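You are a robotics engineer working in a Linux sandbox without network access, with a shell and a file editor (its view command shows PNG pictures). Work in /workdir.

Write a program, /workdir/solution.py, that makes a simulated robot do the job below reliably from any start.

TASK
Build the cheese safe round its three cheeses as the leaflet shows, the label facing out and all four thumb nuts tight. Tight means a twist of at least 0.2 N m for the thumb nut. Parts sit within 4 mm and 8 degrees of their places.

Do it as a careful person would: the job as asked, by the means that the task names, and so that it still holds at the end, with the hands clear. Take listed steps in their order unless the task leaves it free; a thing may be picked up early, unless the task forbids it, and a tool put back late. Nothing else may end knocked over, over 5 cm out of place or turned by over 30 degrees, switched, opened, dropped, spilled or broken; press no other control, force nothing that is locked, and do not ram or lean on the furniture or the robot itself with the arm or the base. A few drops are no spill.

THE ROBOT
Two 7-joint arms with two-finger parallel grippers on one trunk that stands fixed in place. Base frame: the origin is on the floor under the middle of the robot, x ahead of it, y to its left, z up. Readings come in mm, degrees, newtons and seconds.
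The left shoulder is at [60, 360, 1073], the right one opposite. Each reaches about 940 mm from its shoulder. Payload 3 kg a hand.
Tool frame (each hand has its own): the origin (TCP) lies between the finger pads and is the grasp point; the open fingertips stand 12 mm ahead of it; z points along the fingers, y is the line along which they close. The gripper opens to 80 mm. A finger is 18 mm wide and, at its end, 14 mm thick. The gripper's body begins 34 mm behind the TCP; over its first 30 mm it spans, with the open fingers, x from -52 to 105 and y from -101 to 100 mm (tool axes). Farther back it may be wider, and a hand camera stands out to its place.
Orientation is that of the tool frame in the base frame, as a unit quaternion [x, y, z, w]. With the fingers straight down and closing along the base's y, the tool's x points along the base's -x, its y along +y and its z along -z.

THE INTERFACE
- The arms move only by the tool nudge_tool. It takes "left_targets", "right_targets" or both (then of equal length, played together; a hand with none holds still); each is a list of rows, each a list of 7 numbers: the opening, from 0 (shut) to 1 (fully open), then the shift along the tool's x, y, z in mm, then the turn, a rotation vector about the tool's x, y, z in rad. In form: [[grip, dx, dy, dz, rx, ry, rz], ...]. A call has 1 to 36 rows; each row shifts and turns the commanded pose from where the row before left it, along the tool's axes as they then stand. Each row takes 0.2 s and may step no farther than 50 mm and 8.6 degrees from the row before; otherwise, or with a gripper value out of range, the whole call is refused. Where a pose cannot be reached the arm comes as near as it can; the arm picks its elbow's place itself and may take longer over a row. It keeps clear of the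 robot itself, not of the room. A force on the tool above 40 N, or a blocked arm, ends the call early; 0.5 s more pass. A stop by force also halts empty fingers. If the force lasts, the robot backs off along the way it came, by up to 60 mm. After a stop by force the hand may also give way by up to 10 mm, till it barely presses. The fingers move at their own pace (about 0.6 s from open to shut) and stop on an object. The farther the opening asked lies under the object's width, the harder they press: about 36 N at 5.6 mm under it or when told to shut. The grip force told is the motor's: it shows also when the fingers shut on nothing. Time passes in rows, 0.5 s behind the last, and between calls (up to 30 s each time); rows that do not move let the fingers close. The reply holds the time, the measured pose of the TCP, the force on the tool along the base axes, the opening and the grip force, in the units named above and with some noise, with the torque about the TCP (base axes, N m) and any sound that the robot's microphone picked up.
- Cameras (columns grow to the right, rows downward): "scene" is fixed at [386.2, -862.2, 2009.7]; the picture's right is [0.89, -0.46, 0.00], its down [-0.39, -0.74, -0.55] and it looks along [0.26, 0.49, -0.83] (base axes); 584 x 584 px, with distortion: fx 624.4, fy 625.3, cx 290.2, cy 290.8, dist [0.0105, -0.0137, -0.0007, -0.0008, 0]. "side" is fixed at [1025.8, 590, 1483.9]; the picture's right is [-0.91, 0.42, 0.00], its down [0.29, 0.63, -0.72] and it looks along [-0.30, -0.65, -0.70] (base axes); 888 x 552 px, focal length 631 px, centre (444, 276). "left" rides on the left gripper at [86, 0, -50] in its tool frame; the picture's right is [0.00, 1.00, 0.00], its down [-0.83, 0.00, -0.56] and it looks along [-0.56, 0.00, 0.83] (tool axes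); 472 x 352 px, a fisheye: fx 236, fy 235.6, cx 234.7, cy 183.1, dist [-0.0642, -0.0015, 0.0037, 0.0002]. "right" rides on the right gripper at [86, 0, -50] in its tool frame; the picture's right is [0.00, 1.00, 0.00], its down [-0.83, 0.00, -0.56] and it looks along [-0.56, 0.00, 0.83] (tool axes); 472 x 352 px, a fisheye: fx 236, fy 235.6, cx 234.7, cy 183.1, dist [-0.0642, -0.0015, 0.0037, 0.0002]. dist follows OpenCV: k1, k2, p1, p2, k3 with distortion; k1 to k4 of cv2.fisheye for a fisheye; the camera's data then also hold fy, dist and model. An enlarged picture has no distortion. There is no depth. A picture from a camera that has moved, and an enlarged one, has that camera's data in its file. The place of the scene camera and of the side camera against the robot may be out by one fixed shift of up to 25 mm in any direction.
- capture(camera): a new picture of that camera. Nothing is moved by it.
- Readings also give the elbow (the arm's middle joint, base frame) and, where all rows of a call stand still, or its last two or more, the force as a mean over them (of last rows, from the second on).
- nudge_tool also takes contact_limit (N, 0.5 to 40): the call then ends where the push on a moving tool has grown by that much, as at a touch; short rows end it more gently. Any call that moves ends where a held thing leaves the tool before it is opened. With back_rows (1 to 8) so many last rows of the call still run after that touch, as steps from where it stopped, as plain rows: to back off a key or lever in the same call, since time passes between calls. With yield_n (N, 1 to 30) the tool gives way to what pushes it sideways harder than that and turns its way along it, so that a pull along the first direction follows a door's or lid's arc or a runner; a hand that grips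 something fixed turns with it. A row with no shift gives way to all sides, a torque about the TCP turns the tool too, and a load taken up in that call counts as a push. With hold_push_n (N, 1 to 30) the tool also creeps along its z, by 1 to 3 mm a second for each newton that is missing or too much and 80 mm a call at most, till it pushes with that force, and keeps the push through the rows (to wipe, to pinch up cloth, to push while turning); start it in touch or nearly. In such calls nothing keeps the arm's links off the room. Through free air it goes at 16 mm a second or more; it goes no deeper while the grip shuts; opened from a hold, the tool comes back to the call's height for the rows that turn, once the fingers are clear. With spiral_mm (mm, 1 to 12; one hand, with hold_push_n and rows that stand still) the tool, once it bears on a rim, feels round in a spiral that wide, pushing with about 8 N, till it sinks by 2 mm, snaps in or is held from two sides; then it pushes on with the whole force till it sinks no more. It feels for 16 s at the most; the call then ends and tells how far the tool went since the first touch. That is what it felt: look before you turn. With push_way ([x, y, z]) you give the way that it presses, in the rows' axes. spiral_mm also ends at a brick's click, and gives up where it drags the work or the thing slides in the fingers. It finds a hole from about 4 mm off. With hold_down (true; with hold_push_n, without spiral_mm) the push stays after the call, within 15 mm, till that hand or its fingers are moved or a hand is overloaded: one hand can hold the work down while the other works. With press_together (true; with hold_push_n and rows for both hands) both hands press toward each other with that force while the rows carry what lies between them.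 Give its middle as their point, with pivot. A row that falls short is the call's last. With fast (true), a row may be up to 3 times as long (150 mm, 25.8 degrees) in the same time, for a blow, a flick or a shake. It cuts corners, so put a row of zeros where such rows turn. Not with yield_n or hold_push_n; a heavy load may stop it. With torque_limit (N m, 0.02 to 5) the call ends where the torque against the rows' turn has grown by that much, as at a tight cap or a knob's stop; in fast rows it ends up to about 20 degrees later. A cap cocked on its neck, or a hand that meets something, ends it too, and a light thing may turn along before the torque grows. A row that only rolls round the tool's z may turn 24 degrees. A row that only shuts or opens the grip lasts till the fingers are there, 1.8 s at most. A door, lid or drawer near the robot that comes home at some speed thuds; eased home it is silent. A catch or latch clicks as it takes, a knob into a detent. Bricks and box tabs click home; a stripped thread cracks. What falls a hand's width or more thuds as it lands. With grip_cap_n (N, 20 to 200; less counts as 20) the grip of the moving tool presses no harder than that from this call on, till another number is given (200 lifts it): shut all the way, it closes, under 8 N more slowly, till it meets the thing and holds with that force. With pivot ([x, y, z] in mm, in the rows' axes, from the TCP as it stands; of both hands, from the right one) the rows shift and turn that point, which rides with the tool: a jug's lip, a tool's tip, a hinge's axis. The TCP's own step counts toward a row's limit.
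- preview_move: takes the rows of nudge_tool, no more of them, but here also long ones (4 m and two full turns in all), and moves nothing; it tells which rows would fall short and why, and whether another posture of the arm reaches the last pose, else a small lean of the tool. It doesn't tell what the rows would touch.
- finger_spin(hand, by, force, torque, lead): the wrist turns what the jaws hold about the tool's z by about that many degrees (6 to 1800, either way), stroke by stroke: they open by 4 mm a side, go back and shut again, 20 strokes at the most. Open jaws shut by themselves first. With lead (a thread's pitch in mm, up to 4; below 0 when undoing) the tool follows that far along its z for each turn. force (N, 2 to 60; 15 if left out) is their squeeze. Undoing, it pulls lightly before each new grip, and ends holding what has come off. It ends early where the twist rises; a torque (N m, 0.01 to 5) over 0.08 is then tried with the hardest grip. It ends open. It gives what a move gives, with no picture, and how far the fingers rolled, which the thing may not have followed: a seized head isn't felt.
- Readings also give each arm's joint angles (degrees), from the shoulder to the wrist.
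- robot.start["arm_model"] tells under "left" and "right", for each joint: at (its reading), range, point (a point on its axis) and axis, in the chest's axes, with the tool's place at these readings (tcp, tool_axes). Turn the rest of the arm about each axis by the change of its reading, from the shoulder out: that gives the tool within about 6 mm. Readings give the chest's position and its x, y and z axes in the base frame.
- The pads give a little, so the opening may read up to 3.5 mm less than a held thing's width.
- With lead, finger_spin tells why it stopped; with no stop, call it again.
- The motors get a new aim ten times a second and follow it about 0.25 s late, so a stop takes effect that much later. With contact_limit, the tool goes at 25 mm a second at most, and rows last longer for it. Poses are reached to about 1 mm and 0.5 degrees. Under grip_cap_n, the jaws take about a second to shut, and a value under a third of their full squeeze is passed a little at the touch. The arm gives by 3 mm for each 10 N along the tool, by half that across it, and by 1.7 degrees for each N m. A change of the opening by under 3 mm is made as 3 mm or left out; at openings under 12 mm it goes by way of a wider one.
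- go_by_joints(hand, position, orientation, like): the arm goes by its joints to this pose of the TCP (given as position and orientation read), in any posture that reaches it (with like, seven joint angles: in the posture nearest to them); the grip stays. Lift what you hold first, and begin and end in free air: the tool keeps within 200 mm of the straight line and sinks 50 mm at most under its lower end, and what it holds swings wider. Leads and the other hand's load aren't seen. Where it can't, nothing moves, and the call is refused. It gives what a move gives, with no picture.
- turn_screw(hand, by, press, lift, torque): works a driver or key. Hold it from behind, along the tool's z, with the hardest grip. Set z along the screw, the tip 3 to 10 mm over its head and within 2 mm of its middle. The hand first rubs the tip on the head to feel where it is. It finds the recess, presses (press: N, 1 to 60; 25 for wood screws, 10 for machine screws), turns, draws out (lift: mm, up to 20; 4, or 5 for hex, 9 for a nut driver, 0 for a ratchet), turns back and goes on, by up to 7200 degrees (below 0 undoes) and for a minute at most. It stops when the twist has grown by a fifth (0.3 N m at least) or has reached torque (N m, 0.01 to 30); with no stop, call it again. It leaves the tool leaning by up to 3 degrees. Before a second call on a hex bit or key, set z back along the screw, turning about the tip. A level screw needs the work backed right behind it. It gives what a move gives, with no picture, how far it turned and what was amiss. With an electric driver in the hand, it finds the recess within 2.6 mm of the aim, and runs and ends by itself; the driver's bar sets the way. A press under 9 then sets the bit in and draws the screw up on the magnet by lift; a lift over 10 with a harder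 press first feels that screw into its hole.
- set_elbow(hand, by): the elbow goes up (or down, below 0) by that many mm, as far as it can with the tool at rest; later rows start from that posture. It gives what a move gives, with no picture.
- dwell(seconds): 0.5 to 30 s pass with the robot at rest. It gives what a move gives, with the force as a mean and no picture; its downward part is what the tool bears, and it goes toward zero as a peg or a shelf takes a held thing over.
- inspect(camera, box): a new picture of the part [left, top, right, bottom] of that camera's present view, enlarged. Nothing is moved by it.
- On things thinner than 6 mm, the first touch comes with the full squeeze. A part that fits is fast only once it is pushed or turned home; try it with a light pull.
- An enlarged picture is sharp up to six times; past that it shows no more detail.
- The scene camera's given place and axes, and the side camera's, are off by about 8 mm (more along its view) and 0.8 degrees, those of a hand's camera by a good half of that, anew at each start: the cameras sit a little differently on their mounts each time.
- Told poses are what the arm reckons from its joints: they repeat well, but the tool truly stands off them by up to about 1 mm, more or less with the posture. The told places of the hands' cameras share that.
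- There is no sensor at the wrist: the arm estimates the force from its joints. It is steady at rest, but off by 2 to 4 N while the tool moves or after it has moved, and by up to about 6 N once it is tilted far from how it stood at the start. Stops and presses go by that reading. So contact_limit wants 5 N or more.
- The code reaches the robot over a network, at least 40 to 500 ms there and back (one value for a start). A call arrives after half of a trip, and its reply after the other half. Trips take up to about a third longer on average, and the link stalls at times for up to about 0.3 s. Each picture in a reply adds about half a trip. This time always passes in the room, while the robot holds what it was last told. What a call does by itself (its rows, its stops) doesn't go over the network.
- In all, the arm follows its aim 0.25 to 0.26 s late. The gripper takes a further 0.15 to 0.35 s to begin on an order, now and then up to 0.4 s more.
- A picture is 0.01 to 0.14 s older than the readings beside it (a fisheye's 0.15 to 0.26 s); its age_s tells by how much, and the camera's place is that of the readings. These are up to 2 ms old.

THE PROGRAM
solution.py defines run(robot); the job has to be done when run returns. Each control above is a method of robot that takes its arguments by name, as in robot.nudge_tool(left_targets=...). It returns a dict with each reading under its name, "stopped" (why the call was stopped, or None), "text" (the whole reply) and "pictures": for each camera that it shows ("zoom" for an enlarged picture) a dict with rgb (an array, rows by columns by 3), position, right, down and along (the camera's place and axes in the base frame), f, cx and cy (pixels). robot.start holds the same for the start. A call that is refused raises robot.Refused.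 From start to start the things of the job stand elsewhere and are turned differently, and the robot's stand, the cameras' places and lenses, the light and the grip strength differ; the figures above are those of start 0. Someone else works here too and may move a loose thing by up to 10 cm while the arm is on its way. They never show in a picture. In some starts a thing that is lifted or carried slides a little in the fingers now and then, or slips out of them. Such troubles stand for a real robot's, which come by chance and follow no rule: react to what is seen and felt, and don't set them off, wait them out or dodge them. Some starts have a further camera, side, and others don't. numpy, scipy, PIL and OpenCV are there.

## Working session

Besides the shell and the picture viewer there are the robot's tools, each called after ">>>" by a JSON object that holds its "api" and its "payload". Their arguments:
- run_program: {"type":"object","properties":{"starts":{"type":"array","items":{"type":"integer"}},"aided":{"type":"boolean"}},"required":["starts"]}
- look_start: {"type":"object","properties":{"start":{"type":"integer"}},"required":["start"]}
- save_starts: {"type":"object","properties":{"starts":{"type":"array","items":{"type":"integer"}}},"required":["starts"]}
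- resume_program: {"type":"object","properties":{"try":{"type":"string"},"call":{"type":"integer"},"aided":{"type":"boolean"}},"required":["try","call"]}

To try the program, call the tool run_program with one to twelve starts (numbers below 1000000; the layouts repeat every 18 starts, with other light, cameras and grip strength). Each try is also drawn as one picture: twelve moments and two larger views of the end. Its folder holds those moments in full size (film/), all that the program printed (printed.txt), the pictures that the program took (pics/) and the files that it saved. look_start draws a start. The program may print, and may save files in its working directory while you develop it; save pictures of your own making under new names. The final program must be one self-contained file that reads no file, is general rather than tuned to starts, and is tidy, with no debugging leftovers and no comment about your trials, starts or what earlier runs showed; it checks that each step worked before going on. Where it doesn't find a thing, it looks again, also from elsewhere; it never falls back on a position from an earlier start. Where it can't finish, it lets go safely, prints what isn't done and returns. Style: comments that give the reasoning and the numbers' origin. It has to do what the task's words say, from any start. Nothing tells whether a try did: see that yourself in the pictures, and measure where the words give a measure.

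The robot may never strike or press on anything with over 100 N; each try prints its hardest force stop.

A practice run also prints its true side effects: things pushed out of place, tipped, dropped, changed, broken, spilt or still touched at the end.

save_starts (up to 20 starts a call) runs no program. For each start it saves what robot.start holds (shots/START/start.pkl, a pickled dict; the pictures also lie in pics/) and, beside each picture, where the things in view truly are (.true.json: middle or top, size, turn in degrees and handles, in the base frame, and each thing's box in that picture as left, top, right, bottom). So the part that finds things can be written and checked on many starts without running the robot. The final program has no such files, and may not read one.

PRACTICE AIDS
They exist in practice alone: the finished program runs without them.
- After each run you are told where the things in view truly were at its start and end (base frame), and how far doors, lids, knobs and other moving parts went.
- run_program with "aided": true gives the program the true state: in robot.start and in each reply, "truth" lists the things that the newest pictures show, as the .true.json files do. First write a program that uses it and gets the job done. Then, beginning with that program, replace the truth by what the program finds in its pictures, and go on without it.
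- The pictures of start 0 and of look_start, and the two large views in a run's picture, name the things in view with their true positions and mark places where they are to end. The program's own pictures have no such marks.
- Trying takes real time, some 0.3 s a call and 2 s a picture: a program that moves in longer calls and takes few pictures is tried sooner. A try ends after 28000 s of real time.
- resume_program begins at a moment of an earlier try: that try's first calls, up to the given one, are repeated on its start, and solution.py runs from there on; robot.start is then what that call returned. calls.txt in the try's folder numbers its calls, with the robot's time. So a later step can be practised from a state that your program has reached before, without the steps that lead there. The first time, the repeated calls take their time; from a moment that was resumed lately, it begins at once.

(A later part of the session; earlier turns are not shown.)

```bash
cd /workdir; sed -n 471,1020p dev/builder.py
```

```text
            for part in parts:
                yield min(((arm, part, handy(arm, part, makeshift_grips(part))) for arm in self.arms),
                          key=lambda choice: self.rate_grips(*choice)[0])

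        parts = list(filter(self.on_base, parts)) or parts
        parts = sorted(parts, key=lambda part: np.linalg.norm(part.place - self.base.place))
        standing = [part for part in parts if not part.has_fallen]
        choices = chain(makeshifts(part for part in parts if part.has_fallen),
                        product((self.right, self.left), standing, [grips]), makeshifts(standing))
        return next((choice for choice in choices if self.best_grip(*choice)), None)

    def halfway_spot(self, arm):
        """Where to put the held part down on its way. A post that has to lie must be easy to stand up from there."""
        def suits(pose):
            if part.kind != "post" or tilt_of(pose) < 45:
                return True
            lying = Part(part.kind, pose, shape=part.shape)
            return any(self.best_grip(each, lying, handy(each, lying, grips)) for each in self.arms)

        part = arm.held
        grips = [grip for grip in post_makeshifts(part) if grip.drawback < 8] if part.kind == "post" else []
        return self.free_spot(arm, suits=suits)

    def fetch(self, kind, grips):
        """Get a part of this kind into the right hand, and clear of what bore it. The left hand
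        passes on, over the table, what lies too far; what has toppled is stood up first."""
        for _ in range(8):
            for arm in self.arms:
                if arm.held and (arm is self.left or arm.held.kind != kind or arm.grip.is_makeshift):
                    self.put_down(arm, self.halfway_spot(arm))
            if self.right.held:
                return self.right.held
            choice = self.way_to_take(self.loose(kind), grips)
            if choice:
                arm, part, _ = choice
                self.take_posture(arm)
                if self.take(*choice):
                    if self.on_base(part):
                        self.withdraw(arm)
                    self.lift(arm, 24 if kind == "post" else 15)    # over the nuts, and the slate
            elif flat := [part for part in self.loose(kind)
                          if kind in ("roof", "rack") or part.shape is TOPPLED["post"]]:
                self.drag(flat[0], reach_goal(self.right, grips, self.cloud(flat)))
            else:
                raise Failure(f"no {kind} can be taken where it is")
        raise Failure(f"no {kind} came to hand")

    def bring_over(self, seat, height, see_hold=True, see_base=True):
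        """Hold the part `height` mm over its seat, by pictures of how it sits in the fingers and of the base."""
        arm = self.right
        for _ in range(3):
            before = self.tool_for(arm, self.base.pose @ seat, height)
            self.travel(arm, before)
            if see_hold:
                self.check_hold(arm)
            if see_base:
                self.check_base(arm)
            distance, angle = gap(before, self.tool_for(arm, self.base.pose @ seat, height))
            if distance < 3 and angle < 2:
                return

    def lower(self, goal):
        """Slide the held part down its guides. A stop may be no more than a rub, so it gets three tries."""
        arm = self.right
        for _ in range(3):
            if self.feel(arm, goal) < 2.5:
                return
            self.lift(arm, 3)
        raise Mishap(f"the {arm.held.kind} sticks on its way down")

    def ease_in(self, target, above, below, may_swing):
        """Lower the held part from `above` to `below` mm over the target. Where it lands on a rim
        instead, the hand feels that or the part swings in the fingers: try again a little to the side.
        Returns the target as it was met."""
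        arm = self.right
        for sidestep in SIDESTEPS:
            aim = target @ shift(*sidestep)
            self.move({arm: [self.tool_for(arm, aim, above)]}, settle=1)
            touched, hold = self.feel(arm, self.tool_for(arm, aim, below), 6.0, 1.5) > 4, arm.held.pose
            swung = may_swing and not touched and self.check_hold(arm, SWUNG) > 1.5
            arm.held.pose = hold
            if not touched and not swung:
                return aim
            self.lift(arm, above - below + 8 if may_swing else 3)
            if may_swing:
                self.check_hold(arm)
        raise Mishap(f"the {arm.held.kind} doesn't go in")

    def see_seated(self, part, seat, viewpoint):
        """See that the part has stayed in its seat; from a second side, if in doubt. Where its height
        is open too, a picture is good to about 3 mm along the line of sight; a rim would lift it by 6."""
        arm = self.right
        for pose in (viewpoint, raised(viewpoint, 110) @ turn("z", 50 * np.sign(arm.twist(viewpoint)))):
            if gap(arm.aim, pose)[0] > 1:
                self.travel(arm, arm.within_reach(pose))
            part.pose = self.base.pose @ seat
            seen = self.look(arm, part, sigma=STANDING_ROUND if part.shape.is_round else SEATED)
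            distance, angle = gap(part.pose, self.base.pose @ seat)
            if seen and distance < (3.5 if part.shape.is_round else 5) and angle < 5:
                return
            part.pose = raised(part.pose, max((self.base.pose @ seat)[2, 3] - part.place[2], 0))
            if part.kind != "roof":     # which hides the base
                self.check_base(arm)
        raise Mishap(f"the {part.kind} doesn't sit right")

    def release(self, seat):
        arm, part = self.right, self.right.held
        self.let_go(arm)
        self.see_seated(part, seat, arm.aim)
        part.seat = seat

    # -- step 2: the rack

    def fit_rack(self):
        arm, rack = self.right, self.all_of("rack")[0]
        if arm.held and self.rack_seat(arm.grip, 8) is None:
            self.put_down(arm, rack.home)       # the base has been moved
        if not arm.held:
            self.fetch_base()
            rack.pose = nearest_turn(rack.pose, yaw_of(self.base.pose), 180)
        grips = [grip for grip in rack_grips() if self.rack_seat(grip, 15) is not None]
        for grip in grips:
            grip.drawback = abs(yaw_of(self.rack_seat(grip, 15))) / 10     # it is turned round only if need be
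        self.fetch("rack", grips)
        seat = self.rack_seat(arm.grip, 8)
        self.bring_over(seat, ROD_TOP)
        self.move({arm: [self.tool_for(arm, self.base.pose @ seat, 19)]}, step=25, settle=1)
        self.check_hold(arm)
        self.check_base(arm)
        self.ease_in(self.base.pose @ seat, 9, -1, may_swing=True)
        self.release(seat)

    def slide_to_work(self):
        arm, rack = self.right, self.all_of("rack")[0]

        def spare_reach(carried):
            return np.min([arm.spare_reach(carried((*rod, ROD_TOP + POST_HEIGHT))) for rod in RODS], 0)

        def goal_cost(carried, yaws):
            spare = spare_reach(carried)
            return 4 * np.abs(wrap(yaws + 90)) + 3 * (80 - spare).clip(0) + 40 * (25 - spare).clip(0)

        if not self.slide_base(rack, rack_grips(), goal_cost):
            self.drag(self.base, reach_goal(arm, rack_grips()))
            raise Mishap("the rack's bar was out of reach")
        self.lift(arm, 100)
        self.check_base(arm)
        if spare_reach(partial(apply, self.base.pose)) < 15:
            raise Mishap("the base hasn't come along")

    # -- step 3: the cheeses

    def set_cheese(self, kind):
        """Each keeps the turn that it had on the slate, as far as the rods leave the hand room for that."""
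        arm = self.right
        self.fetch(kind, cheese_grips(kind))
        cloud = self.cloud()

        def cost(seat):
            tool = self.tool_for(arm, self.base.pose @ seat)
            cramped = clearance(tool, arm.grip.opening, cloud) < 1.5 or not arm.reaches(tool)
            return abs(yaw_of(seat)) + 1000 * cramped

        seat = min((placed(CHEESES[kind], 0, FLOOR + SLAT_TOP, yaw) for yaw in range(-180, 180, 15)), key=cost)
        self.bring_over(seat, 20)
        self.move({arm: [self.tool_for(arm, self.base.pose @ seat, 5)]})
        self.feel(arm, self.tool_for(arm, self.base.pose @ seat, -0.5), 6.0, 1.5)
        self.release(seat)

    def check_cheeses(self):
        """Look at those that have been set; one that has been pushed loses its seat and is set again."""
        arm = self.right
        for cheese in self.all_of(*CHEESES):
            if cheese.seat is not None:
                seat, cheese.seat = cheese.seat, None
                self.see_seated(cheese, seat, self.lookout(arm, self.base.pose @ tool_pose(seat[0, 3], 0, 110, 0)))
                cheese.seat = seat
            elif cheese.home is not None:
                self.set_cheese(cheese.kind)

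    # -- step 4: the posts

    def set_post(self, rod):
        arm, seat, mouth = self.right, placed(*rod, FLOOR, POST_YAWS[rod]), ROD_TOP - FLOOR
        self.fetch("post", [grip for grip in post_grips() if abs(arm.twist(self.base.pose @ seat @ grip.pose)) < 135])
        self.travel(arm, self.against_table(arm, self.tool_for(arm, self.base.pose @ seat, mouth + 28)))
        self.check_hold(arm)
        self.bring_over(seat, mouth + 14, see_hold=False)
        target = self.ease_in(self.base.pose @ seat, mouth + 3, mouth - 6, may_swing=False)
        self.lower(self.tool_for(arm, target, 12))
        self.stir_in(self.base.pose @ seat)
        self.release(seat)

    def stir_in(self, target):
        """The socket has less play than the rod, so the post often lands on its rim, 6 mm high. Lightly
        pressed, and swung round its top by a degree, its foot goes round the rod until it drops in."""
        arm = self.right
        for press in (0.6, 1.0, 0.3, 1.4, 0.6, 1.0):
            if self.feel(arm, self.tool_for(arm, target, -1.5), 6.0, 1.5) < 4:
                return
            pressed = self.tool_for(arm, target, self.pose_of(arm.held)[2, 3] - target[2, 3] - press)
            swings = [turn("z", way) @ turn("y", 1.0) @ turn("z", -way) for way in range(0, 540, 45)]
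            self.move({arm: [pressed @ swing for swing in swings] + [pressed]})
        raise Mishap("the post doesn't go into its socket")

    # -- steps 5 and 6: the panels

    def hand_over_pose(self, yaw):
        """The left hand's, with the panel turned like this and low over the barest place that both arms reach."""
        left, panel, cloud = self.left, self.left.held, self.cloud()
        room = room_map(cloud, ROOM)
        tools = [self.tool_for(left, placed(*spot, TABLE + 10, yaw)) for spot in lattice((680, -160), (780, -40), 20)]
        tools.sort(key=lambda tool: -room(apply(tool @ panel.pose, panel.shape.skin)).min())
        for height, tool in product(range(0, 200, 5), tools):
            tool = raised(tool, height)
            if (left.reaches(tool, 25) and not left.misses_at(raised(tool, 20))
                    and clearance(tool, left.grip.opening, cloud, panel) > 8
                    and clearance(tool @ shift(z=-left.grip.hover), left.grip.opening, cloud) > 12):
                return tool
        raise Failure("there is no room to hand the panel over")

    def hand_over(self, panel):
        """The left hand holds the panel out, far end to the right, just over the table;
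        the right one looks at its face and at its end, and takes it by the top rail."""
        left, right = self.left, self.right
        end = -np.sign(left.grip.pose[0, 3])
        grip = rail_grip(panel, end)
        pose = self.hand_over_pose(-90 * end)
        if left.aim[2, 1] > 0.7:
            self.travel(left, tool_pose(*FROM_LEVEL))
        self.travel(left, raised(pose, 20))
        if self.feel(left, pose, step=4.0):     # it has sagged
            self.lift(left, 6)
        self.leave(left)
        try:
            above = panel.pose @ grip.pose @ shift(z=-grip.hover)
            views = []
            for pose in (above @ shift(65, 25, -30) @ turn("z", 65), above):
                self.travel(right, pose, grip.opening, make_room=False)
                views.append(self.enlarged(right, apply(panel.pose, panel.shape.skin), 10))
            if fit(views, {panel: HELD_OUT}, self.in_room(), 16, FROM_AFAR)[panel] < 0.4:
                raise Mishap(f"the {panel.kind} can't be made out in the left hand")
            if panel.kind == "labelled panel":
                self.label_side = label_side(views[0], panel)
            hand = apply(left.pose, hand_skin(6))       # a short panel leaves little room between the hands
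            grips = [rail_grip(panel, end, inward) for inward in (42, 34, 26)]
            grip = max(grips, key=lambda grip: min(clearance(panel.pose @ grip.pose, grip.opening, hand), 5))
            self.reach_round(right, panel, grip)
            self.close_on(right, panel, grip)
        except Mishap:
            panel.pose, panel.hand, left.held = inverse(left.pose) @ panel.pose, left.name, panel
            raise
        self.let_go(left)

    def take_panel(self, panel):
        """Returns whether a hand has a grip on it. Only the left one comes in level, y up, as for edge_goal."""
        def is_handy(arm, grip):
            tool = panel.pose @ grip.pose
            return tool[2, 2] < -0.4 or (arm is self.left and tool[2, 1] > 0.7
                                         and 80 < yaw_of(tool) < 135 and -60 < tool[1, 3] < 190)

        on_base = self.on_base(panel)
        choices = [(self.right, [rail_grip(panel, -1), rail_grip(panel, 1)]), (self.left, corner_grips(panel))]
        for arm, grips in choices + [(arm, handy(arm, panel, panel_makeshifts(panel))) for arm, _ in choices]:
            grips = [grip for grip in grips if is_handy(arm, grip)]
            grip = self.best_grip(arm, panel, grips)
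            if grip is None:
                continue
            if arm is self.right or grip.is_makeshift:
                self.take_posture(arm)
            elif (panel.pose @ grip.pose)[2, 1] > 0.7:
                self.travel(arm, arm.rest)
                self.take_posture(arm, slack=10)
                self.travel(arm, self.lookout(arm, tool_pose(*TO_LEVEL)))
            else:
                self.take_posture(arm, ELBOW_RIGHT, slack=5)
            if self.take(arm, panel, grips):
                panel.shape = SHAPES[panel.kind]
                self.feel(arm, arm.within_reach(raised(arm.aim, 160 if on_base else 32)), limit=10.0)
                return True
        return False

    def regrip(self, panel):
        """Stand the panel on the table and slide the right hand to its proper grip.
        On its 6 mm foot it would topple, so the fingers stay close round it."""
        arm, grip = self.right, rail_grip(panel, np.sign(panel.pose[0, 0]))
        spot = self.free_spot(arm)
        self.touch_down(arm, spot)
        self.leave(arm)
        panel.pose = panel.home = spot
        self.set_opening(arm, 13.0)
        along = apply(inverse(spot), arm.aim[:3, 3])[0] - grip.pose[0, 3]
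        for pose in spot @ shift(along) @ grip.pose, spot @ grip.pose:
            self.feel(arm, pose)
        if not self.look(arm, panel):
            self.lost.append(panel)
            raise Mishap(f"the {panel.kind} doesn't stand as it should")
        self.feel(arm, spot @ shift(apply(inverse(spot), panel.place)[0]) @ grip.pose)
        self.close_on(arm, panel, grip)
        self.lift(arm, 32)

    def fetch_panel(self, kind):
        """Into the right hand: from the stand by way of the left one, or from wherever it has ended up."""
        panel = min(self.loose(kind),
                    key=lambda part: (part.home is None, np.linalg.norm(part.place - self.left.shoulder)))
        for _ in range(10):
            if self.right.held is panel and self.right.grip.is_makeshift:
                self.regrip(panel)
            for arm in self.arms:
                if arm.held and (arm.held is not panel or arm.grip.is_makeshift):
                    self.put_down(arm, self.free_spot(arm))
            if self.left.held:
                self.hand_over(panel)
            if self.right.held:
                return panel
            if not self.take_panel(panel):
                if not panel.has_fallen:
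                    break
                self.drag(panel, edge_goal(panel, self.surroundings(panel)[1]))
        raise Failure(f"the {kind} can't be taken where it is")

    def check_panel_hold(self):
        """Across the pads by its edges, between them by its end face. Returns that face as it looks now."""
        arm, panel = self.right, self.right.held
        view, before = self.view_of_held(arm), panel.pose
        fit([view], {panel: ACROSS_PADS}, reach=4)
        panel.pose = EndFace(view, panel).measured_pose()
        if panel.pose is None or fit([view], {panel: ACROSS_PADS}, reach=0)[panel] < 0.45:
            panel.pose = before
            raise Mishap(f"the {panel.kind} doesn't sit in the fingers as it did")
        sink, swing = gap(panel.pose @ arm.grip.pose, np.eye(4))
        if sink > 6 or swing > 3.5:     # held like that, it swings farther at every rub
            raise Mishap(f"the {panel.kind} hangs askew in the fingers")
        return EndFace(view, panel)

    def wall(self, rods, seen=False):
        """A frame at the floor of the first rod's groove, level with the posts' tops, with x towards
        the other groove; on request from pictures, as each post has 1 mm of play on its rod."""
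        arm = self.right
        tops = [Part("post top", self.base.pose @ placed(*rod, EAVES, POST_YAWS[rod])) for rod in rods]
        for top in tops if seen else ():
            expected, view = top.pose, self.enlarged(arm, apply(top.pose, top.shape.skin), 8)
            if (not view or fit([view], {top: IN_SOCKET}, [self.base, arm.held], 4)[top] < 0.7
                    or gap(expected, top.pose)[0] > 5):
                raise Mishap("a post's top can't be made out")
        near, far = (top.place + GROOVE * max(top.pose[:3, :2].T, key=lambda axis: axis @ (other.place - top.place))
                     for top, other in (tops, tops[::-1]))
        return placed(*near[:2], self.base.place[2] + EAVES, np.degrees(np.arctan2(*(far - near)[1::-1])))

    def tool_at_wall(self, wall, along, depth, rise=0.0, near=0.0, far=0.0):
        """Where the tool has to be for the held panel's lower corner on the camera's side to be `along` from
        its groove's floor and `depth` deep, the far corner `rise` higher, and the two `near` and `far` aside."""
        panel = self.right.held
        half, end = panel.shape.high[0], np.sign(panel.pose[0, 0])
        lie = turn("z", np.degrees((far - near) / (2 * half))) @ turn("y", -np.degrees(rise / (2 * half)))
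        return wall @ shift(along, near, -depth) @ lie @ inverse(panel.pose @ placed(end * half, 0, 0, 90 + 90 * end))

    def enter_grooves(self, rods, aside):
        """Returns the wall's frame and the sidesteps with which both corners went in."""
        arm, misses = self.right, [0, 0]
        while max(misses) < len(GROOVE_STEPS):
            # Right over its slot the panel would hide one of the posts, and the other would hide its foot.
            self.travel(arm, self.tool_at_wall(self.wall(rods), 1, -36, 0, aside, aside))
            face = self.check_panel_hold()
            self.check_base(arm)
            wall, sidesteps = self.wall(rods, seen=True), [GROOVE_STEPS[count] for count in misses]
            along, _, rise = ENTRY[0][1][0]
            self.move({arm: [self.tool_at_wall(wall, along, depth, rise, *sidesteps) for depth in (-36, -4)]}, settle=1)
            for corner, poses in ENTRY:
                # A corner that lands on a post swings the panel by 2 degrees or more; a rub, by a third of that.
                if any(self.feel(arm, self.tool_at_wall(wall, *pose, *sidesteps), 6.0, 1.5) > 1.5 for pose in poses) \
                        or EndFace(self.view_of_held(arm), arm.held).moved_since(face) > 0.5:
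                    misses[corner] += 1
                    break
            else:
                return wall, sidesteps
            self.feel(arm, raised(arm.aim, 50), limit=12.0)
        raise Mishap(f"the {arm.held.kind} doesn't find its grooves")

    def set_panel(self, kind, rods):
        arm, panel = self.right, self.fetch_panel(kind)
        middle = apply(self.base.pose, (*np.mean(rods, 0), DECK))
        outward = (middle - self.base.place) * (1, 1, 0)

        def drawback(rods):
            tool = self.tool_at_wall(self.wall(rods), 0, 0)
            label_inside = kind == "labelled panel" and self.label_side * (tool @ panel.pose)[:3, 1] @ outward < 0
            return abs(arm.twist(tool)) + 1000 * label_inside

        rods = min((rods, rods[::-1]), key=drawback)
        # The panel is measured beside its slot: outside, against the table, where the arm allows that.
        aside = 45 * np.sign(self.wall(rods)[:3, 1] @ outward)
        if not arm.is_at_ease(self.tool_at_wall(self.wall(rods), 1, -36, 0, aside, aside)):
            aside = -aside
        try:
            wall, sidesteps = self.enter_grooves(rods, aside)
            self.lower(self.tool_at_wall(wall, 0.8, EAVES - DECK - 9, 0, *sidesteps))
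        except Mishap:
            arm.grip.is_makeshift = True    # it may not sit as it seems to
            raise
        self.feel(arm, self.tool_at_wall(wall, 0.8, EAVES - DECK + 1, 0, *sidesteps), 6.0, 1.5)
        yaw = yaw_of(inverse(self.base.pose) @ self.pose_of(panel))
        seat = placed(*np.mean(rods, 0), DECK, 90 * round(yaw / 90))
        self.let_go(arm)
        heading = np.degrees(np.arctan2(outward[1], outward[0]))
        faces = [tool_pose(*middle[:2], TABLE + ROD_TOP + 40, heading + turned) for turned in (0, 30, -30, 50, -50)]
        self.see_seated(panel, seat, next(pose for pose in faces if abs(arm.twist(pose)) < 125))
        if kind == "labelled panel":
            self.label_side = label_side(self.enlarged(arm, apply(panel.pose, panel.shape.skin)), panel)
            if self.label_side * panel.pose[:3, 1] @ outward < 0:
                raise Mishap("the label faces inward")
        panel.seat = seat

    # -- step 7: the roof

    def set_roof(self):
        arm, seat, mouth = self.right, shift(z=EAVES), ROD_TOP - EAVES
        if arm.held or self.on_base(self.all_of("roof")[0]):
            self.put_down(arm, self.fetch("roof", roof_grips()).home)
        # The held roof hides everything, so the rods are looked at first, from where the hand will be.
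        self.travel(arm, self.base.pose @ tool_pose(0, 0, ROD_TOP + 90, 0), 80)
        self.check_base(arm)
        self.fetch("roof", roof_grips())
        seat = min((seat, seat @ turn("z", 180)),
                   key=lambda seat: abs(arm.twist(self.tool_for(arm, self.base.pose @ seat))))
        self.bring_over(seat, mouth + 14, see_base=False)
        target = self.ease_in(self.base.pose @ seat, mouth + 4, mouth - 8, may_swing=True)
        self.lower(self.tool_for(arm, target, 4))
        if self.feel(arm, self.tool_for(arm, target, -1.5), 6.0, 1.5) > 4:
            raise Mishap("the roof doesn't reach the posts")
        self.release(seat)

    # -- step 8: the nuts

    def is_on_rod(self, nut, rod):
        x, y, z = apply(inverse(self.base.pose), self.pose_of(nut)[:3, 3])
        return np.hypot(x - rod[0], y - rod[1]) < 8 and EAVES < z < ROD_TOP - 3

    def find_rod(self, rod):
        """Its tip, from two sides at right angles; the wrist ends wound back for the first stroke."""
        arm, tip = self.right, Part("rod end", self.base.pose @ shift(*rod, ROD_TOP))
        views = []
        for twist in (STROKE / 2 - 90, STROKE / 2):
            self.travel(arm, self.tool_for(arm, placed(*tip.place, arm.easy_yaw(tip.place) + twist), 22))
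            views.append(self.enlarged(arm, apply(tip.pose, tip.shape.skin), 10))
        if fit(views, {tip: STANDING_ROUND}, reach=5)[tip] < 0.5:
            raise Mishap("the rod's tip can't be made out")
        return placed(*tip.place, arm.easy_yaw(tip.place) + STROKE / 2)

    def start_nut(self, rod):
        """A nut slides 6 mm onto its rod before the thread takes. Set on the tip up to 2 mm off, it
        centres itself when it is turned under a light push."""
        arm = self.right
        for _ in range(3):
            nut = self.fetch("nut", nut_grips())
            place = apply(self.base.pose, (*rod, ROD_TOP))
            self.bring_over(placed(*rod, ROD_TOP, arm.easy_yaw(place) + STROKE / 2 - 90 - yaw_of(self.base.pose)), 22)
            if abs(nut.place[2] - NUT_HOLD) < 2:
                break
            # It has slid, and may hang askew: it is set on the roof, between the rod and the handle, and taken anew.
            spot = apply(self.base.pose, (0.55 * rod[0], 0.8 * rod[1], EAVES + ROOF))
            self.put_down(arm, placed(*spot, yaw_of(self.pose_of(nut))))
        else:
            raise Mishap("the nut keeps sliding in the fingers")
        tip = self.find_rod(rod)
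        self.move({arm: [self.tool_for(arm, tip, 3)]}, settle=1)
        for way in (1, -1, 1):
            self.feel(arm, raised(arm.aim, tip[2, 3] - 7 - (arm.aim @ nut.pose)[2, 3]), 6.0, 1.2)
            if self.pose_of(nut)[2, 3] < tip[2, 3] - 3.5:
                return nut
            self.play({arm: arm.rows([raised(arm.aim, -1.5)], 1.0) + arm.roll(way * STROKE)})
        raise Mishap("the nut doesn't go onto its rod")

    def stroke(self, nut, shut, degrees=STROKE, step=23.9):
        """Wind the wrist back with open fingers if need be, shut them, and turn the nut, following it down its
        thread. Once it is home the pads slip, at a twist that goes with their squeeze and can't harm the thread."""
        arm, rows = self.right, []
        if arm.twist(arm.aim) - degrees < -STROKE / 2 - 5:
            arm.opening = 33.0
            upright = tool_pose(*arm.aim[:2, 3], nut.place[2] + NUT_HOLD, yaw_of(arm.aim))
            rows = arm.still(1) + arm.rows([upright], 5.0) + arm.roll(arm.twist(arm.aim) - STROKE / 2)
        arm.opening = shut
        if self.play({arm: rows + arm.still(1)}, grip_cap_n=32) or not arm.pinches(arm.grip):
            raise Mishap("the nut isn't between the fingers")
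        lead = min(PITCH * degrees / 360, nut.place[2] - self.base.place[2] - EAVES - ROOF)
        stopped = self.play({arm: arm.rows([raised(arm.aim, -lead)], 1.0) + arm.roll(degrees, step) + arm.still(2)})
        nut.pose = shift(*arm.pose[:2, 3], nut.place[2] - lead)
        if stopped:
            raise Mishap(stopped)

    def felt_twist(self, nut):
        """The twist that the nut holds against a short turn, less the reading with open fingers. Friction in
        the wrist's joints hides a changing part of it, so the best of several tries counts."""
        arm, best = self.right, 0.0
        for _ in range(8):
            self.stroke(nut, 0.0, 6, 2)
            held = arm.moment[2]
            self.set_opening(arm, 33.0)
            best = max(best, held - arm.moment[2])
            if best >= TIGHT:
                break
        return best

    def set_nut(self, rod):
        arm = self.right
        nut = next((nut for nut in self.loose("nut") if self.is_on_rod(nut, rod)), None)
        if nut is None or not (arm.held or self.take(arm, nut, nut_grips())):
            nut = self.start_nut(rod)
        self.leave(arm)
        # Six turns, or eight strokes, bring it onto the roof. They are made with the lightest grip; a firm one follows.
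        twist = 0.0
        for light_strokes in (8, 2, 2):
            if twist < TIGHT:
                for _ in range(light_strokes):
                    self.stroke(nut, 22.0)
                self.stroke(nut, 0.0, step=12)
                twist = max(twist, self.felt_twist(nut))
        if twist < TIGHT / 2:   # a free nut reads a quarter at most
            raise Mishap("the nut doesn't come tight")
        if twist < TIGHT:
            print(f"A nut has come to its stop, but only {twist:.2f} N m of its twist could be felt.")
        self.let_go(arm)
        self.check_base(arm)
        seat = shift(*rod, EAVES + ROOF)
        self.see_seated(nut, seat, arm.aim)
        nut.seat = seat


def run(robot):
    builder = Builder(robot)
    steps = builder.steps()
    for number, (name, step) in enumerate(steps):
        try:
            builder.carry_out(step)
        except Exception as error:      # whatever it was, nothing may stay in the hands
            print(f"Giving up at '{name}': {error}. Not done: {', '.join(name for name, _ in steps[number:])}.")
            break
    else:
        print("The cheese safe is built.")
    builder.stand_down()
```

```bash
cd /workdir; cat dev/bench.py
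```

```text
# ----------------------------------------------------------------------------
# The bench: what stands where, and moving among it
# ----------------------------------------------------------------------------

class Failure(Exception):
    """The job cannot go on."""


def freedom(part):
    if part.hand:
        return SUNK if part.kind == "nut" else GRIPPED_ROUND if part.shape.is_round else GRIPPED
    return STANDING_ROUND if part.shape.is_round and not part.has_fallen else STANDING


# Stances (x, y, z, yaw) of the left and right hand for a look round the table.
# They are high above everything, and far enough apart in yaw to tell a shift
# of the camera on its hand from a shift of what it sees.
LOOK_ROUND = [((590, 250, 1080, 180), (610, -260, 1080, 180)),
              ((660, -20, 1020, 180), (740, -330, 1010, 110)),
              ((720, 90, 1010, 90), (680, -480, 1010, 180)),
              ((720, 330, 1010, 110), (760, -330, 1010, 270))]

# Joint angles at the arms' rest, from the arm model. With the elbow upright, fingers that point forwards
# and down come in line with the forearm, where the wrist flips and runs into its ends; with the elbow to
# the right they stay 15 degrees off it.
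UPRIGHT = [-15, 12, 0, 113, 0, 55, -15]
ELBOW_RIGHT = [80, 47, -90, 107, 50, 79, -45]


class Grip:
    """A way to hold a part: the tool's pose in the part's frame, the part's width there, and how far the
    fingertips go down beside it. The hand looks from `hover` mm back; the open fingers have `margin` to each side."""

    is_makeshift = False

    def __init__(self, pose, width, depth, hover=45.0, drawback=0.0, settled=None, shut=0.0, margin=6.5):
        self.pose, self.width, self.depth, self.hover, self.drawback = pose, width, depth, hover, drawback
        self.opening, self.shut = width + 2 * margin, shut
        self.settled = pose if settled is None else settled     # once the pads have lined the part up


class Bench(Rig):
    def __init__(self, robot):
        super().__init__(robot)
        self.parts = []
        self.lost = []          # those of them that have to be searched for

    def all_of(self, *kinds):
        return [part for part in self.parts if part.kind in kinds]

    @property
    def base(self):
        return self.all_of("base")[0]

    def built(self):
        return [part for part in self.parts if part.seat is not None]

    def pose_of(self, part):
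        return getattr(self, part.hand).pose @ part.pose if part.hand else part.pose

    def in_room(self, arm=None):
        """The parts that stand free, and the one that this arm holds."""
        return [part for part in self.parts if part.hand in (None, arm and arm.name)]

    def on_base(self, part):
        return (np.abs(apply(inverse(self.base.pose), self.pose_of(part)[:3, 3])[:2]) < self.base.shape.high[:2]).all()

    def cloud(self, without=()):
        """Points on all that stands free; the one on the floor is there for an empty table."""
        return np.vstack([np.zeros(3)] + [apply(p.pose, p.shape.skin) for p in self.in_room() if p not in without])

    def follow(self, leader):
        """The base and what is built on it go together: where one of them is tells where all are."""
        pose = self.base.pose if leader.seat is None else leader.pose @ inverse(leader.seat)
        self.base.pose = placed(*pose[:3, 3], yaw_of(pose))
        for part in self.built():
            part.pose = self.base.pose @ part.seat

    def look(self, arm, part, sigma=None, least=0.45):
        """Enlarge a part and fit its pose. Returns whether it is there; if not, its pose stays as it was.
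        A board that has been slid may lag by 20 mm, so its edges are also sought farther off."""
        view, before = self.enlarged(arm, apply(part.pose, part.shape.skin), 10), part.pose
        tries = [(least, ())] + [(0.7, (24, FROM_AFAR))] * (part.kind in ("base", "roof"))
        for enough, reach in tries if view else ():
            part.pose = placed(*before[:3, 3], yaw_of(before)) if tilt_of(before) < 1 else before
            if fit([view], {part: freedom(part) if sigma is None else sigma}, self.in_room(arm), *reach)[part] > enough:
                return True
        part.pose = before
        return False

    # -- moving

    def way(self, arm, goal, cloud):
        """Straight there if that is clear, but a load only for a short way. Else a load
        is kept low, and an empty hand goes up, across and down, no higher than need be."""
        distance, angle = gap(arm.pose, goal)
        short = not arm.held or np.linalg.norm(goal[:2, 3] - arm.pose[:2, 3]) < 60
        if distance < 15 and angle < 10 or short and is_clear(arm, [arm.aim, goal], cloud):
            return [goal]
        if arm.held:
            route = arm.route([arm.aim, *carry_route(arm, goal, cloud)], 29)
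            return [arm.within_reach(pose) for pose in route[1:-1]] + [goal]
        for height in max(arm.aim[2, 3], goal[2, 3]) + np.arange(0, 330, 15):
            up, down = arm.climb(arm.aim, height), arm.climb(goal, height)[::-1]
            if height > 1130 or is_clear(arm, [up[-1], down[0]], cloud):
                break
        return up[1:] + down

    def travel(self, arm, goal, opening=None, make_room=True):
        """Go there past whatever stands between, while the other arm gets out of the way."""
        if opening is not None:
            arm.opening = opening
        arm.bound_for = goal
        goals, other = {arm: goal}, self.left if arm is self.right else self.right
        if make_room and not other.held and gap(other.pose, other.rest)[0] > 20:
            goals[other] = other.rest
        self.travel_all(goals, 1)

    def travel_all(self, goals, settle):
        """Go to {arm: goal}. An arm that is bound for where the other hand still is, within 300 mm, waits for that."""
        cloud = self.cloud()
        waiting = [arm for arm, other in permutations(goals, 2)
                   if arm.side * (goals[arm][1, 3] - other.pose[1, 3]) < 300]
        for movers in filter(None, ([arm for arm in goals if arm not in waiting], waiting)):
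            self.move({arm: self.checked_way(arm, goals[arm], cloud) for arm in movers}, settle=settle)

    def checked_way(self, arm, goal, cloud):
        """With a tilted hand, a way can run the wrist into its ends. Then the fingers turn down half way; or the
        arm changes over by its joints, so high that its load may sink by 50 mm and still clear the rods."""
        poses = self.way(arm, goal, cloud)
        if max(arm.aim[2, 2], goal[2, 2]) < -np.cos(np.radians(15)) or self.can_follow(arm, poses):
            return poses
        for height, twist in product((960, 1060), (0, 60, -60)):
            up, down = arm.climb(arm.aim, height), arm.climb(goal, height)[::-1]
            place = (up[-1] + down[0])[:3, 3] / 2
            half_way = arm.within_reach(tool_pose(*place, arm.easy_yaw(place) + twist), 20)
            if is_clear(arm, [up[-1], half_way, down[0]], cloud) and self.can_follow(arm, [*up, half_way, *down]):
                return [*up, half_way, *down]
        for height in (1110, 1030):
            if self.can_follow(arm, arm.climb(arm.aim, height)):
                self.move({arm: arm.climb(arm.aim, height)})
                self.go_by_joints(arm, [arm.climb(goal, over)[-1] for over in (1110, 1080, 1140)], UPRIGHT)
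                break
        poses = self.way(arm, goal, cloud)
        if not self.can_follow(arm, poses):
            raise Mishap(f"the {arm.name} arm finds no way")
        return poses

    def feel(self, arm, goal, limit=7.0, step=5.0):
        """Go slowly to the goal and stop at a touch. Returns how far before the goal that came, 0 if none did.
        The stop comes 0.25 s late, which adds about 4 N for each mm of a step: short steps where a touch is likely."""
        stopped = self.play({arm: arm.rows([goal], step) + arm.still(1)}, contact_limit=limit)
        if stopped and "as much as was asked" not in stopped:
            raise Mishap(stopped)
        return gap(arm.pose, goal)[0] if stopped else 0.0

    def take_posture(self, arm, posture=UPRIGHT, slack=45):
        """Passing near the upright, the upper arm winds up bit by bit, which swings the elbow to one side."""
        has_flipped = arm.joints[5] < 0
        if (abs(arm.joints[2] - posture[2]) > slack or has_flipped) and not arm.held:
            self.travel(arm, arm.rest, make_room=False)
            self.go_by_joints(arm, [arm.within_reach(raised(arm.rest, height)) for height in (40, 70, 10)], posture)

    def set_opening(self, arm, opening):
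        arm.opening = opening
        self.play({arm: arm.still(1)})

    # -- taking and leaving

    def rate_grips(self, arm, part, grips):
        """The cost of the best grip, and that grip or None. It has most room for the
        fingers and least turn of the wrist, and hasn't gone wrong before."""
        cloud, best, least = self.cloud([part]), None, np.inf
        for grip in grips:
            tool = part.pose @ grip.pose
            way_in = [tool @ shift(z=-back) for back in np.linspace(grip.hover, 0, 3)]
            if (grip.drawback < least and arm.reaches(tool) and arm.reaches(way_in[0], 2)
                    and table_clearance(tool, grip.opening) > 1):
                room = min(clearance(pose, grip.opening, cloud) for pose in way_in)
                cost = (grip.drawback + 40 / max(room, 0.1) + abs(arm.twist(tool)) / 90
                        + 3 * arm.misses_at(way_in[0]) ** 2)
                if room > 1.5 and cost < least and forearm_room(arm, tool[:3, 3], tool[:3, 2], cloud) > 0:
                    best, least = grip, cost
        return least, best

    def best_grip(self, arm, part, grips):
        return self.rate_grips(arm, part, grips)[1]

    def approach(self, arm, part, grips):
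        """Look at the part from just before it, again if it isn't quite where it was; then
        bring the open fingers round it. Returns the grip, or None if this arm has none."""
        for _ in range(5):
            grip, before = self.best_grip(arm, part, grips), part.pose
            if grip is None:
                return None
            self.travel(arm, part.pose @ grip.pose @ shift(z=-grip.hover), grip.opening)
            # A toppled panel shows only its edge from here; the search has seen it better.
            if not (isinstance(part.shape, FlatPanel) or self.look(arm, part)):
                self.lost.append(part)
                raise Mishap(f"the {part.kind} isn't where it was")
            if gap(before, part.pose)[0] < 8 and self.best_grip(arm, part, [grip]):
                self.reach_round(arm, part, grip)
                return grip
        raise Mishap(f"the {part.kind} can't be made out from close by")

    def reach_round(self, arm, part, grip):
        goal = part.pose @ grip.pose
        self.move({arm: [goal @ shift(z=-grip.depth - 5)]})
        if self.feel(arm, goal) > 2.5:
            self.move({arm: [goal @ shift(z=-grip.hover)]})
            raise Mishap(f"the fingers met something on their way round the {part.kind}")

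    def close_on(self, arm, part, grip):
        """Shut the fingers and check by their opening that the part is between them."""
        self.set_opening(arm, grip.shut)
        if not arm.pinches(grip):
            width = arm.width
            self.set_opening(arm, grip.opening)
            self.move({arm: [arm.pose @ shift(z=-grip.hover)]})
            raise Mishap(f"the fingers stopped at {width:.0f} mm, not on the {part.kind}")
        # The pads line the part up across them; along them it stays where it was.
        off = to_step(inverse(arm.pose) @ part.pose @ grip.pose) * (1, 0, 1, 0, 1, 0)
        part.pose, part.hand = from_step(off) @ inverse(grip.settled), arm.name
        arm.held, arm.grip = part, grip

    def take(self, arm, part, grips):
        """Returns the grip, or None if this arm has none."""
        if part.home is None:
            part.home = part.pose
        try:
            grip = self.approach(arm, part, grips)
            if grip:
                self.close_on(arm, part, grip)
        except Mishap:
            if part.has_fallen or isinstance(part.shape, FlatPanel):    # it may lie otherwise than it seemed to
                self.lost.append(part)
            raise
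        return grip

    def leave(self, arm):
        """From now on the held part counts as standing where it is."""
        part, arm.held = arm.held, None
        part.pose, part.hand = arm.pose @ part.pose, None

    def let_go(self, arm):
        if arm.held:
            self.leave(arm)
        self.set_opening(arm, arm.grip.opening)
        self.move({arm: [arm.within_reach(arm.aim @ shift(z=-arm.grip.hover))]}, settle=1)

    def lift(self, arm, height):
        self.move({arm: [arm.within_reach(raised(arm.aim, height))]}, step=20)

    def tool_for(self, arm, pose, height=0.0):
        """Where the tool has to be for the held part to be this high over a pose."""
        return raised(pose, height) @ inverse(arm.held.pose)

    def touch_down(self, arm, pose):
        part = arm.held
        self.travel(arm, self.tool_for(arm, pose, 20))
        if part.kind in PANELS:     # one that hangs askew swings level as it lands
            self.feel(arm, self.tool_for(arm, pose, -6), step=2.0)
        else:
            with suppress(Mishap):  # if it can't be made out in the fingers, it goes all the way by feel
                self.check_hold(arm)
                self.move({arm: [self.tool_for(arm, pose, 5)]})
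            self.feel(arm, self.tool_for(arm, pose, -0.7), step=2.0)

    def put_down(self, arm, pose):
        """Set the held part down and see where it has come to rest."""
        part = arm.held
        self.touch_down(arm, pose)
        self.let_go(arm)
        part.pose = part.home = pose
        if tilt_of(pose) > 1 or part.shape is not SHAPES[part.kind] or not self.look(arm, part):
            self.lost.append(part)
            self.find_lost()

    def view_of_held(self, arm):
        return self.enlarged(arm, apply(self.pose_of(arm.held), arm.held.shape.skin), 16)

    def check_hold(self, arm, sigma=None):
        """See how the part sits in the fingers now. Returns by how many degrees it has swung."""
        part, before = arm.held, arm.held.pose
        if fit_held(self.view_of_held(arm), part, freedom(part) if sigma is None else sigma, self.in_room(arm)) < 0.45:
            part.pose = before
            raise Mishap(f"the {part.kind} doesn't sit in the fingers as it did")
        return gap(before, part.pose)[1]

    def against_table(self, arm, tool):
        """A pose near this one, and on the way to it, with bare table under the held part and behind
        its foot: wood doesn't show against wood. The lines of sight lean by 27 degrees."""
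        room, offsets = room_map(self.cloud(), TABLE_AREA), lattice((-200, -200, 0), (260, 400, 0), 20)
        backdrop, places = apply(tool, lattice((-140, -30, 0), (0, 30, 0), 20)), tool[:3, 3] + offsets
        cost = (1.5 * np.linalg.norm(offsets, axis=1) + 0.5 * np.linalg.norm((places - arm.pose[:3, 3])[:, :2], axis=1)
                + 4 * (110 - room(places)).clip(0))
        return next((frame(offset) @ tool for offset in offsets[np.argsort(cost)]
                     if room(backdrop + offset).min() > 18 and arm.is_at_ease(frame(offset) @ tool)), tool)

    def best_lie(self, arm):
        """How the held part can be set down with the fingers closing level and the hand off the table: as nearly
        upright as can be. A round part rolls to rest from any lean; a tall one has to settle upright, or else lie."""
        part = arm.held
        steady = np.degrees(np.arctan2(0.7 * part.shape.high[1], part.shape.middle[2]))
        attitudes = [tool_pose(0, 0, 0, 0, tilt) @ frame(axes=part.pose[:3, :3])
                     for tilt in sorted(range(-77, 78), key=abs)]
        for attitude in sorted(attitudes, key=lambda attitude: tilt_of(attitude) // 2.5):
            lean = tilt_of(attitude)
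            lie = part.shape.resting(attitude if lean > 2.5 else np.eye(4))
            if ((part.shape.is_round or lean < max(steady, 2.5) or abs(lean - 90) < 2.5)
                    and table_clearance(self.tool_for(arm, shift(800, 0, TABLE) @ lie), arm.grip.opening) > 1):
                return lie
        raise Failure(f"the {part.kind} can't be set down as it is held")

    def free_spots(self, arm, keep_clear):
        """Poses for the held part, on the table or the slate, the roomiest first. The right arm reaches
        them too, unless the part only has to keep clear of something. One that is going to lie is stood
        up best with its top to the right."""
        def awkwardness(pose):
            tool = self.tool_for(arm, pose)
            return abs(arm.twist(tool)) + 10 * arm.want_of_bend(tool) + 300 * pose[1, 2] * (tilt_of(pose) > 45)

        part, lie, cloud = arm.held, self.best_lie(arm), self.cloud()
        things, slate = np.vstack([cloud, keep_clear]), self.all_of("slate")[0]
        on_table = lattice((600, -300, TABLE), (800, 300, TABLE), 10)
        on_slate = apply(slate.pose, lattice((-90, 0, SLATE_TOP), (90, 0, SLATE_TOP), 10))
        room = np.r_[room_map(things, ROOM)(on_table).clip(0, 90),
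                     room_map(things[things[:, 2] > TABLE + SLATE_TOP + 2], ROOM)(on_slate).clip(0, 75) - 25]
        spots = np.vstack([on_table, on_slate])
        too_far = self.right.spare_reach(spots + 15 * UP) < 15
        merit = (np.minimum(room, spots[:, 0] - 570) - 20 * too_far
                 - np.linalg.norm(spots - self.pose_of(part)[:3, 3], axis=1) / 30)
        for spot, is_too_far in zip(spots[np.argsort(-merit)], too_far[np.argsort(-merit)]):
            if arm.spare_reach(spot + 15 * UP) > 15 and (len(keep_clear) or not is_too_far):
                for pose in sorted((placed(*spot, yaw) @ lie for yaw in range(0, 360, 30)), key=awkwardness):
                    tool = self.tool_for(arm, pose, 9)
                    way = [raised(tool, 15), *(tool @ shift(z=-back) for back in np.linspace(0, arm.grip.hover, 4))]
                    if not arm.misses_at(tool) and clearance(tool, arm.grip.opening, cloud, part) > 8 and all(
                            arm.reaches(each, 12) and arm.want_of_bend(each) < 15 and clearance(each, 80, cloud) > 8
                            for each in way) and forearm_room(arm, tool[:3, 3], tool[:3, 2], cloud) > 0:
                        yield pose

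    def free_spot(self, arm, keep_clear=np.zeros((0, 3)), suits=lambda pose: True):
        """One of the roomiest; if possible one that suits, and to which the arm has a way."""
        spots = (list(islice(filter(suits, islice(self.free_spots(arm, keep_clear), 400)), 12))
                 or list(islice(self.free_spots(arm, keep_clear), 12)))
        if not spots:
            raise Failure(f"there is no room to put the {arm.held.kind} down")
        return next((spot for spot in spots if self.can_follow(arm, [self.tool_for(arm, spot)])), spots[0])

    # -- things that are not where they were

    def lookout(self, arm, pose):
        """A place to look from, as far over this pose as need be; an empty hand opens wide, so that it hides least."""
        if not arm.held:
            arm.opening = 80.0
        cloud = self.cloud()
        for height in range(60 if arm.held else 0, 300, 20):
            stand = arm.within_reach(raised(pose, height), 20)
            if clearance(stand, arm.span, cloud, arm.held) > 15:
                break
        return stand

    def views_round(self, part, close):
        """Three pictures by the nearer arm: enlarged ones from close by, yet over all loose parts, or wide ones."""
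        place = part.middle
        arm = min(self.arms, key=lambda arm: np.linalg.norm(place - arm.shoulder))
        self.take_posture(arm)
        height, views = max(place[2], TABLE + 25) + 130 if close else 1010, []
        for twist in np.array([100, 0, -100]) * (1 if arm.twist(arm.aim) > 0 else -1):
            self.travel(arm, self.lookout(arm, tool_pose(*place[:2], height, arm.easy_yaw(place) + twist) @ shift(50)))
            views.append(self.enlarged(arm, apply(part.pose, part.shape.skin), 25) if close else self.picture(arm))
        return [view for view in views if view]

    def look_from(self, stances):
        self.travel_all({arm: self.lookout(arm, tool_pose(*stance)) for arm, stance in zip(self.arms, stances)}, 2)
        return [self.picture(arm) for arm in self.arms]

    def search(self, part):
        """Look round the part's last place, then over the whole table, and check each likely place from close by.
        Chance alone gives a support of up to 0.5, so a find under 0.62 is taken only if there is no better one."""
        gone = list(filter(self.on_base, self.in_room())) if part is self.base or part.seat is not None else []
        others = [other for other in self.in_room() if other not in gone + self.lost]
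        cargo, best, most = self.built() if part is self.base else [], None, 0.5
        for attempt in range(4):
            if attempt % 2:
                stances = np.add(LOOK_ROUND, np.array([-4, 20, 0, 10]) * (attempt - 1))
                views, area = [view for pair in stances for view in self.look_from(pair)], TABLE_AREA
            else:
                views, area = self.views_round(part, close=False), (part.middle[:2] - 170, part.middle[:2] + 170)
            for guess in islice(likely_places(part, views, area, others, cargo), 3):
                close = self.views_round(guess, close=True)
                found, support = make_out(guess, close, others, cargo)
                if support > most:
                    best, most = (found.shape, oriented(found, part.pose, close)), support
                if support > 0.62:
                    break
            if most > 0.62 or best and attempt:
                part.shape, part.pose = best
                return self.follow(part)
        raise Failure(f"the {part.kind} is not to be found")

    def find_lost(self):
        while self.lost:
            self.search(self.lost[0])
            self.lost = [part for part in self.lost if part is not self.lost[0]]

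    def withdraw(self, arm, least=0):
        """Rise gently, by `least` mm or more, until the hand and its load are clear of everything."""
        def room(pose):
            return min(clearance(pose, arm.span, cloud, arm.held), table_clearance(pose, arm.span, arm.held) + 5)

        cloud = self.cloud(self.lost)
        height = next((height for height in range(least, 200, 5) if room(raised(arm.aim, height)) >= 12), 200)
        for _ in range(3):
            if height >= 3:
                height = self.feel(arm, arm.within_reach(raised(arm.aim, height)), limit=12.0)

    def get_clear(self):
        """After a mishap: open the empty hands, note what has left the fingers, and rise off the work."""
        self.play({arm: arm.still(2) for arm in self.arms})
        for arm in self.arms:
            is_open = arm.squeeze <= 2
            if arm.held and not arm.pinches(arm.grip):
                self.lost.append(arm.held)
                self.leave(arm)
                is_open = False
            if arm.held or is_open:
                self.withdraw(arm)
            else:
                self.set_opening(arm, arm.grip.opening)
                self.withdraw(arm, int(arm.grip.hover))

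    def stand_down(self):
        """Put back whatever is still held, by feel, and take the hands away."""
        with suppress(Mishap, self.robot.Refused):
            self.get_clear()
        for arm in self.arms:
            with suppress(Mishap, Failure, self.robot.Refused):
                if arm.held:
                    spot = arm.held.home
                    tool = self.tool_for(arm, spot)
                    if not arm.reaches(tool) or table_clearance(tool, arm.grip.opening) < 1:
                        spot = self.free_spot(arm)
                    self.travel(arm, self.tool_for(arm, spot, 35), make_room=False)
                    self.feel(arm, self.tool_for(arm, spot, -10), step=2.0)
                    self.let_go(arm)
                self.travel(arm, arm.rest, make_room=False)
```

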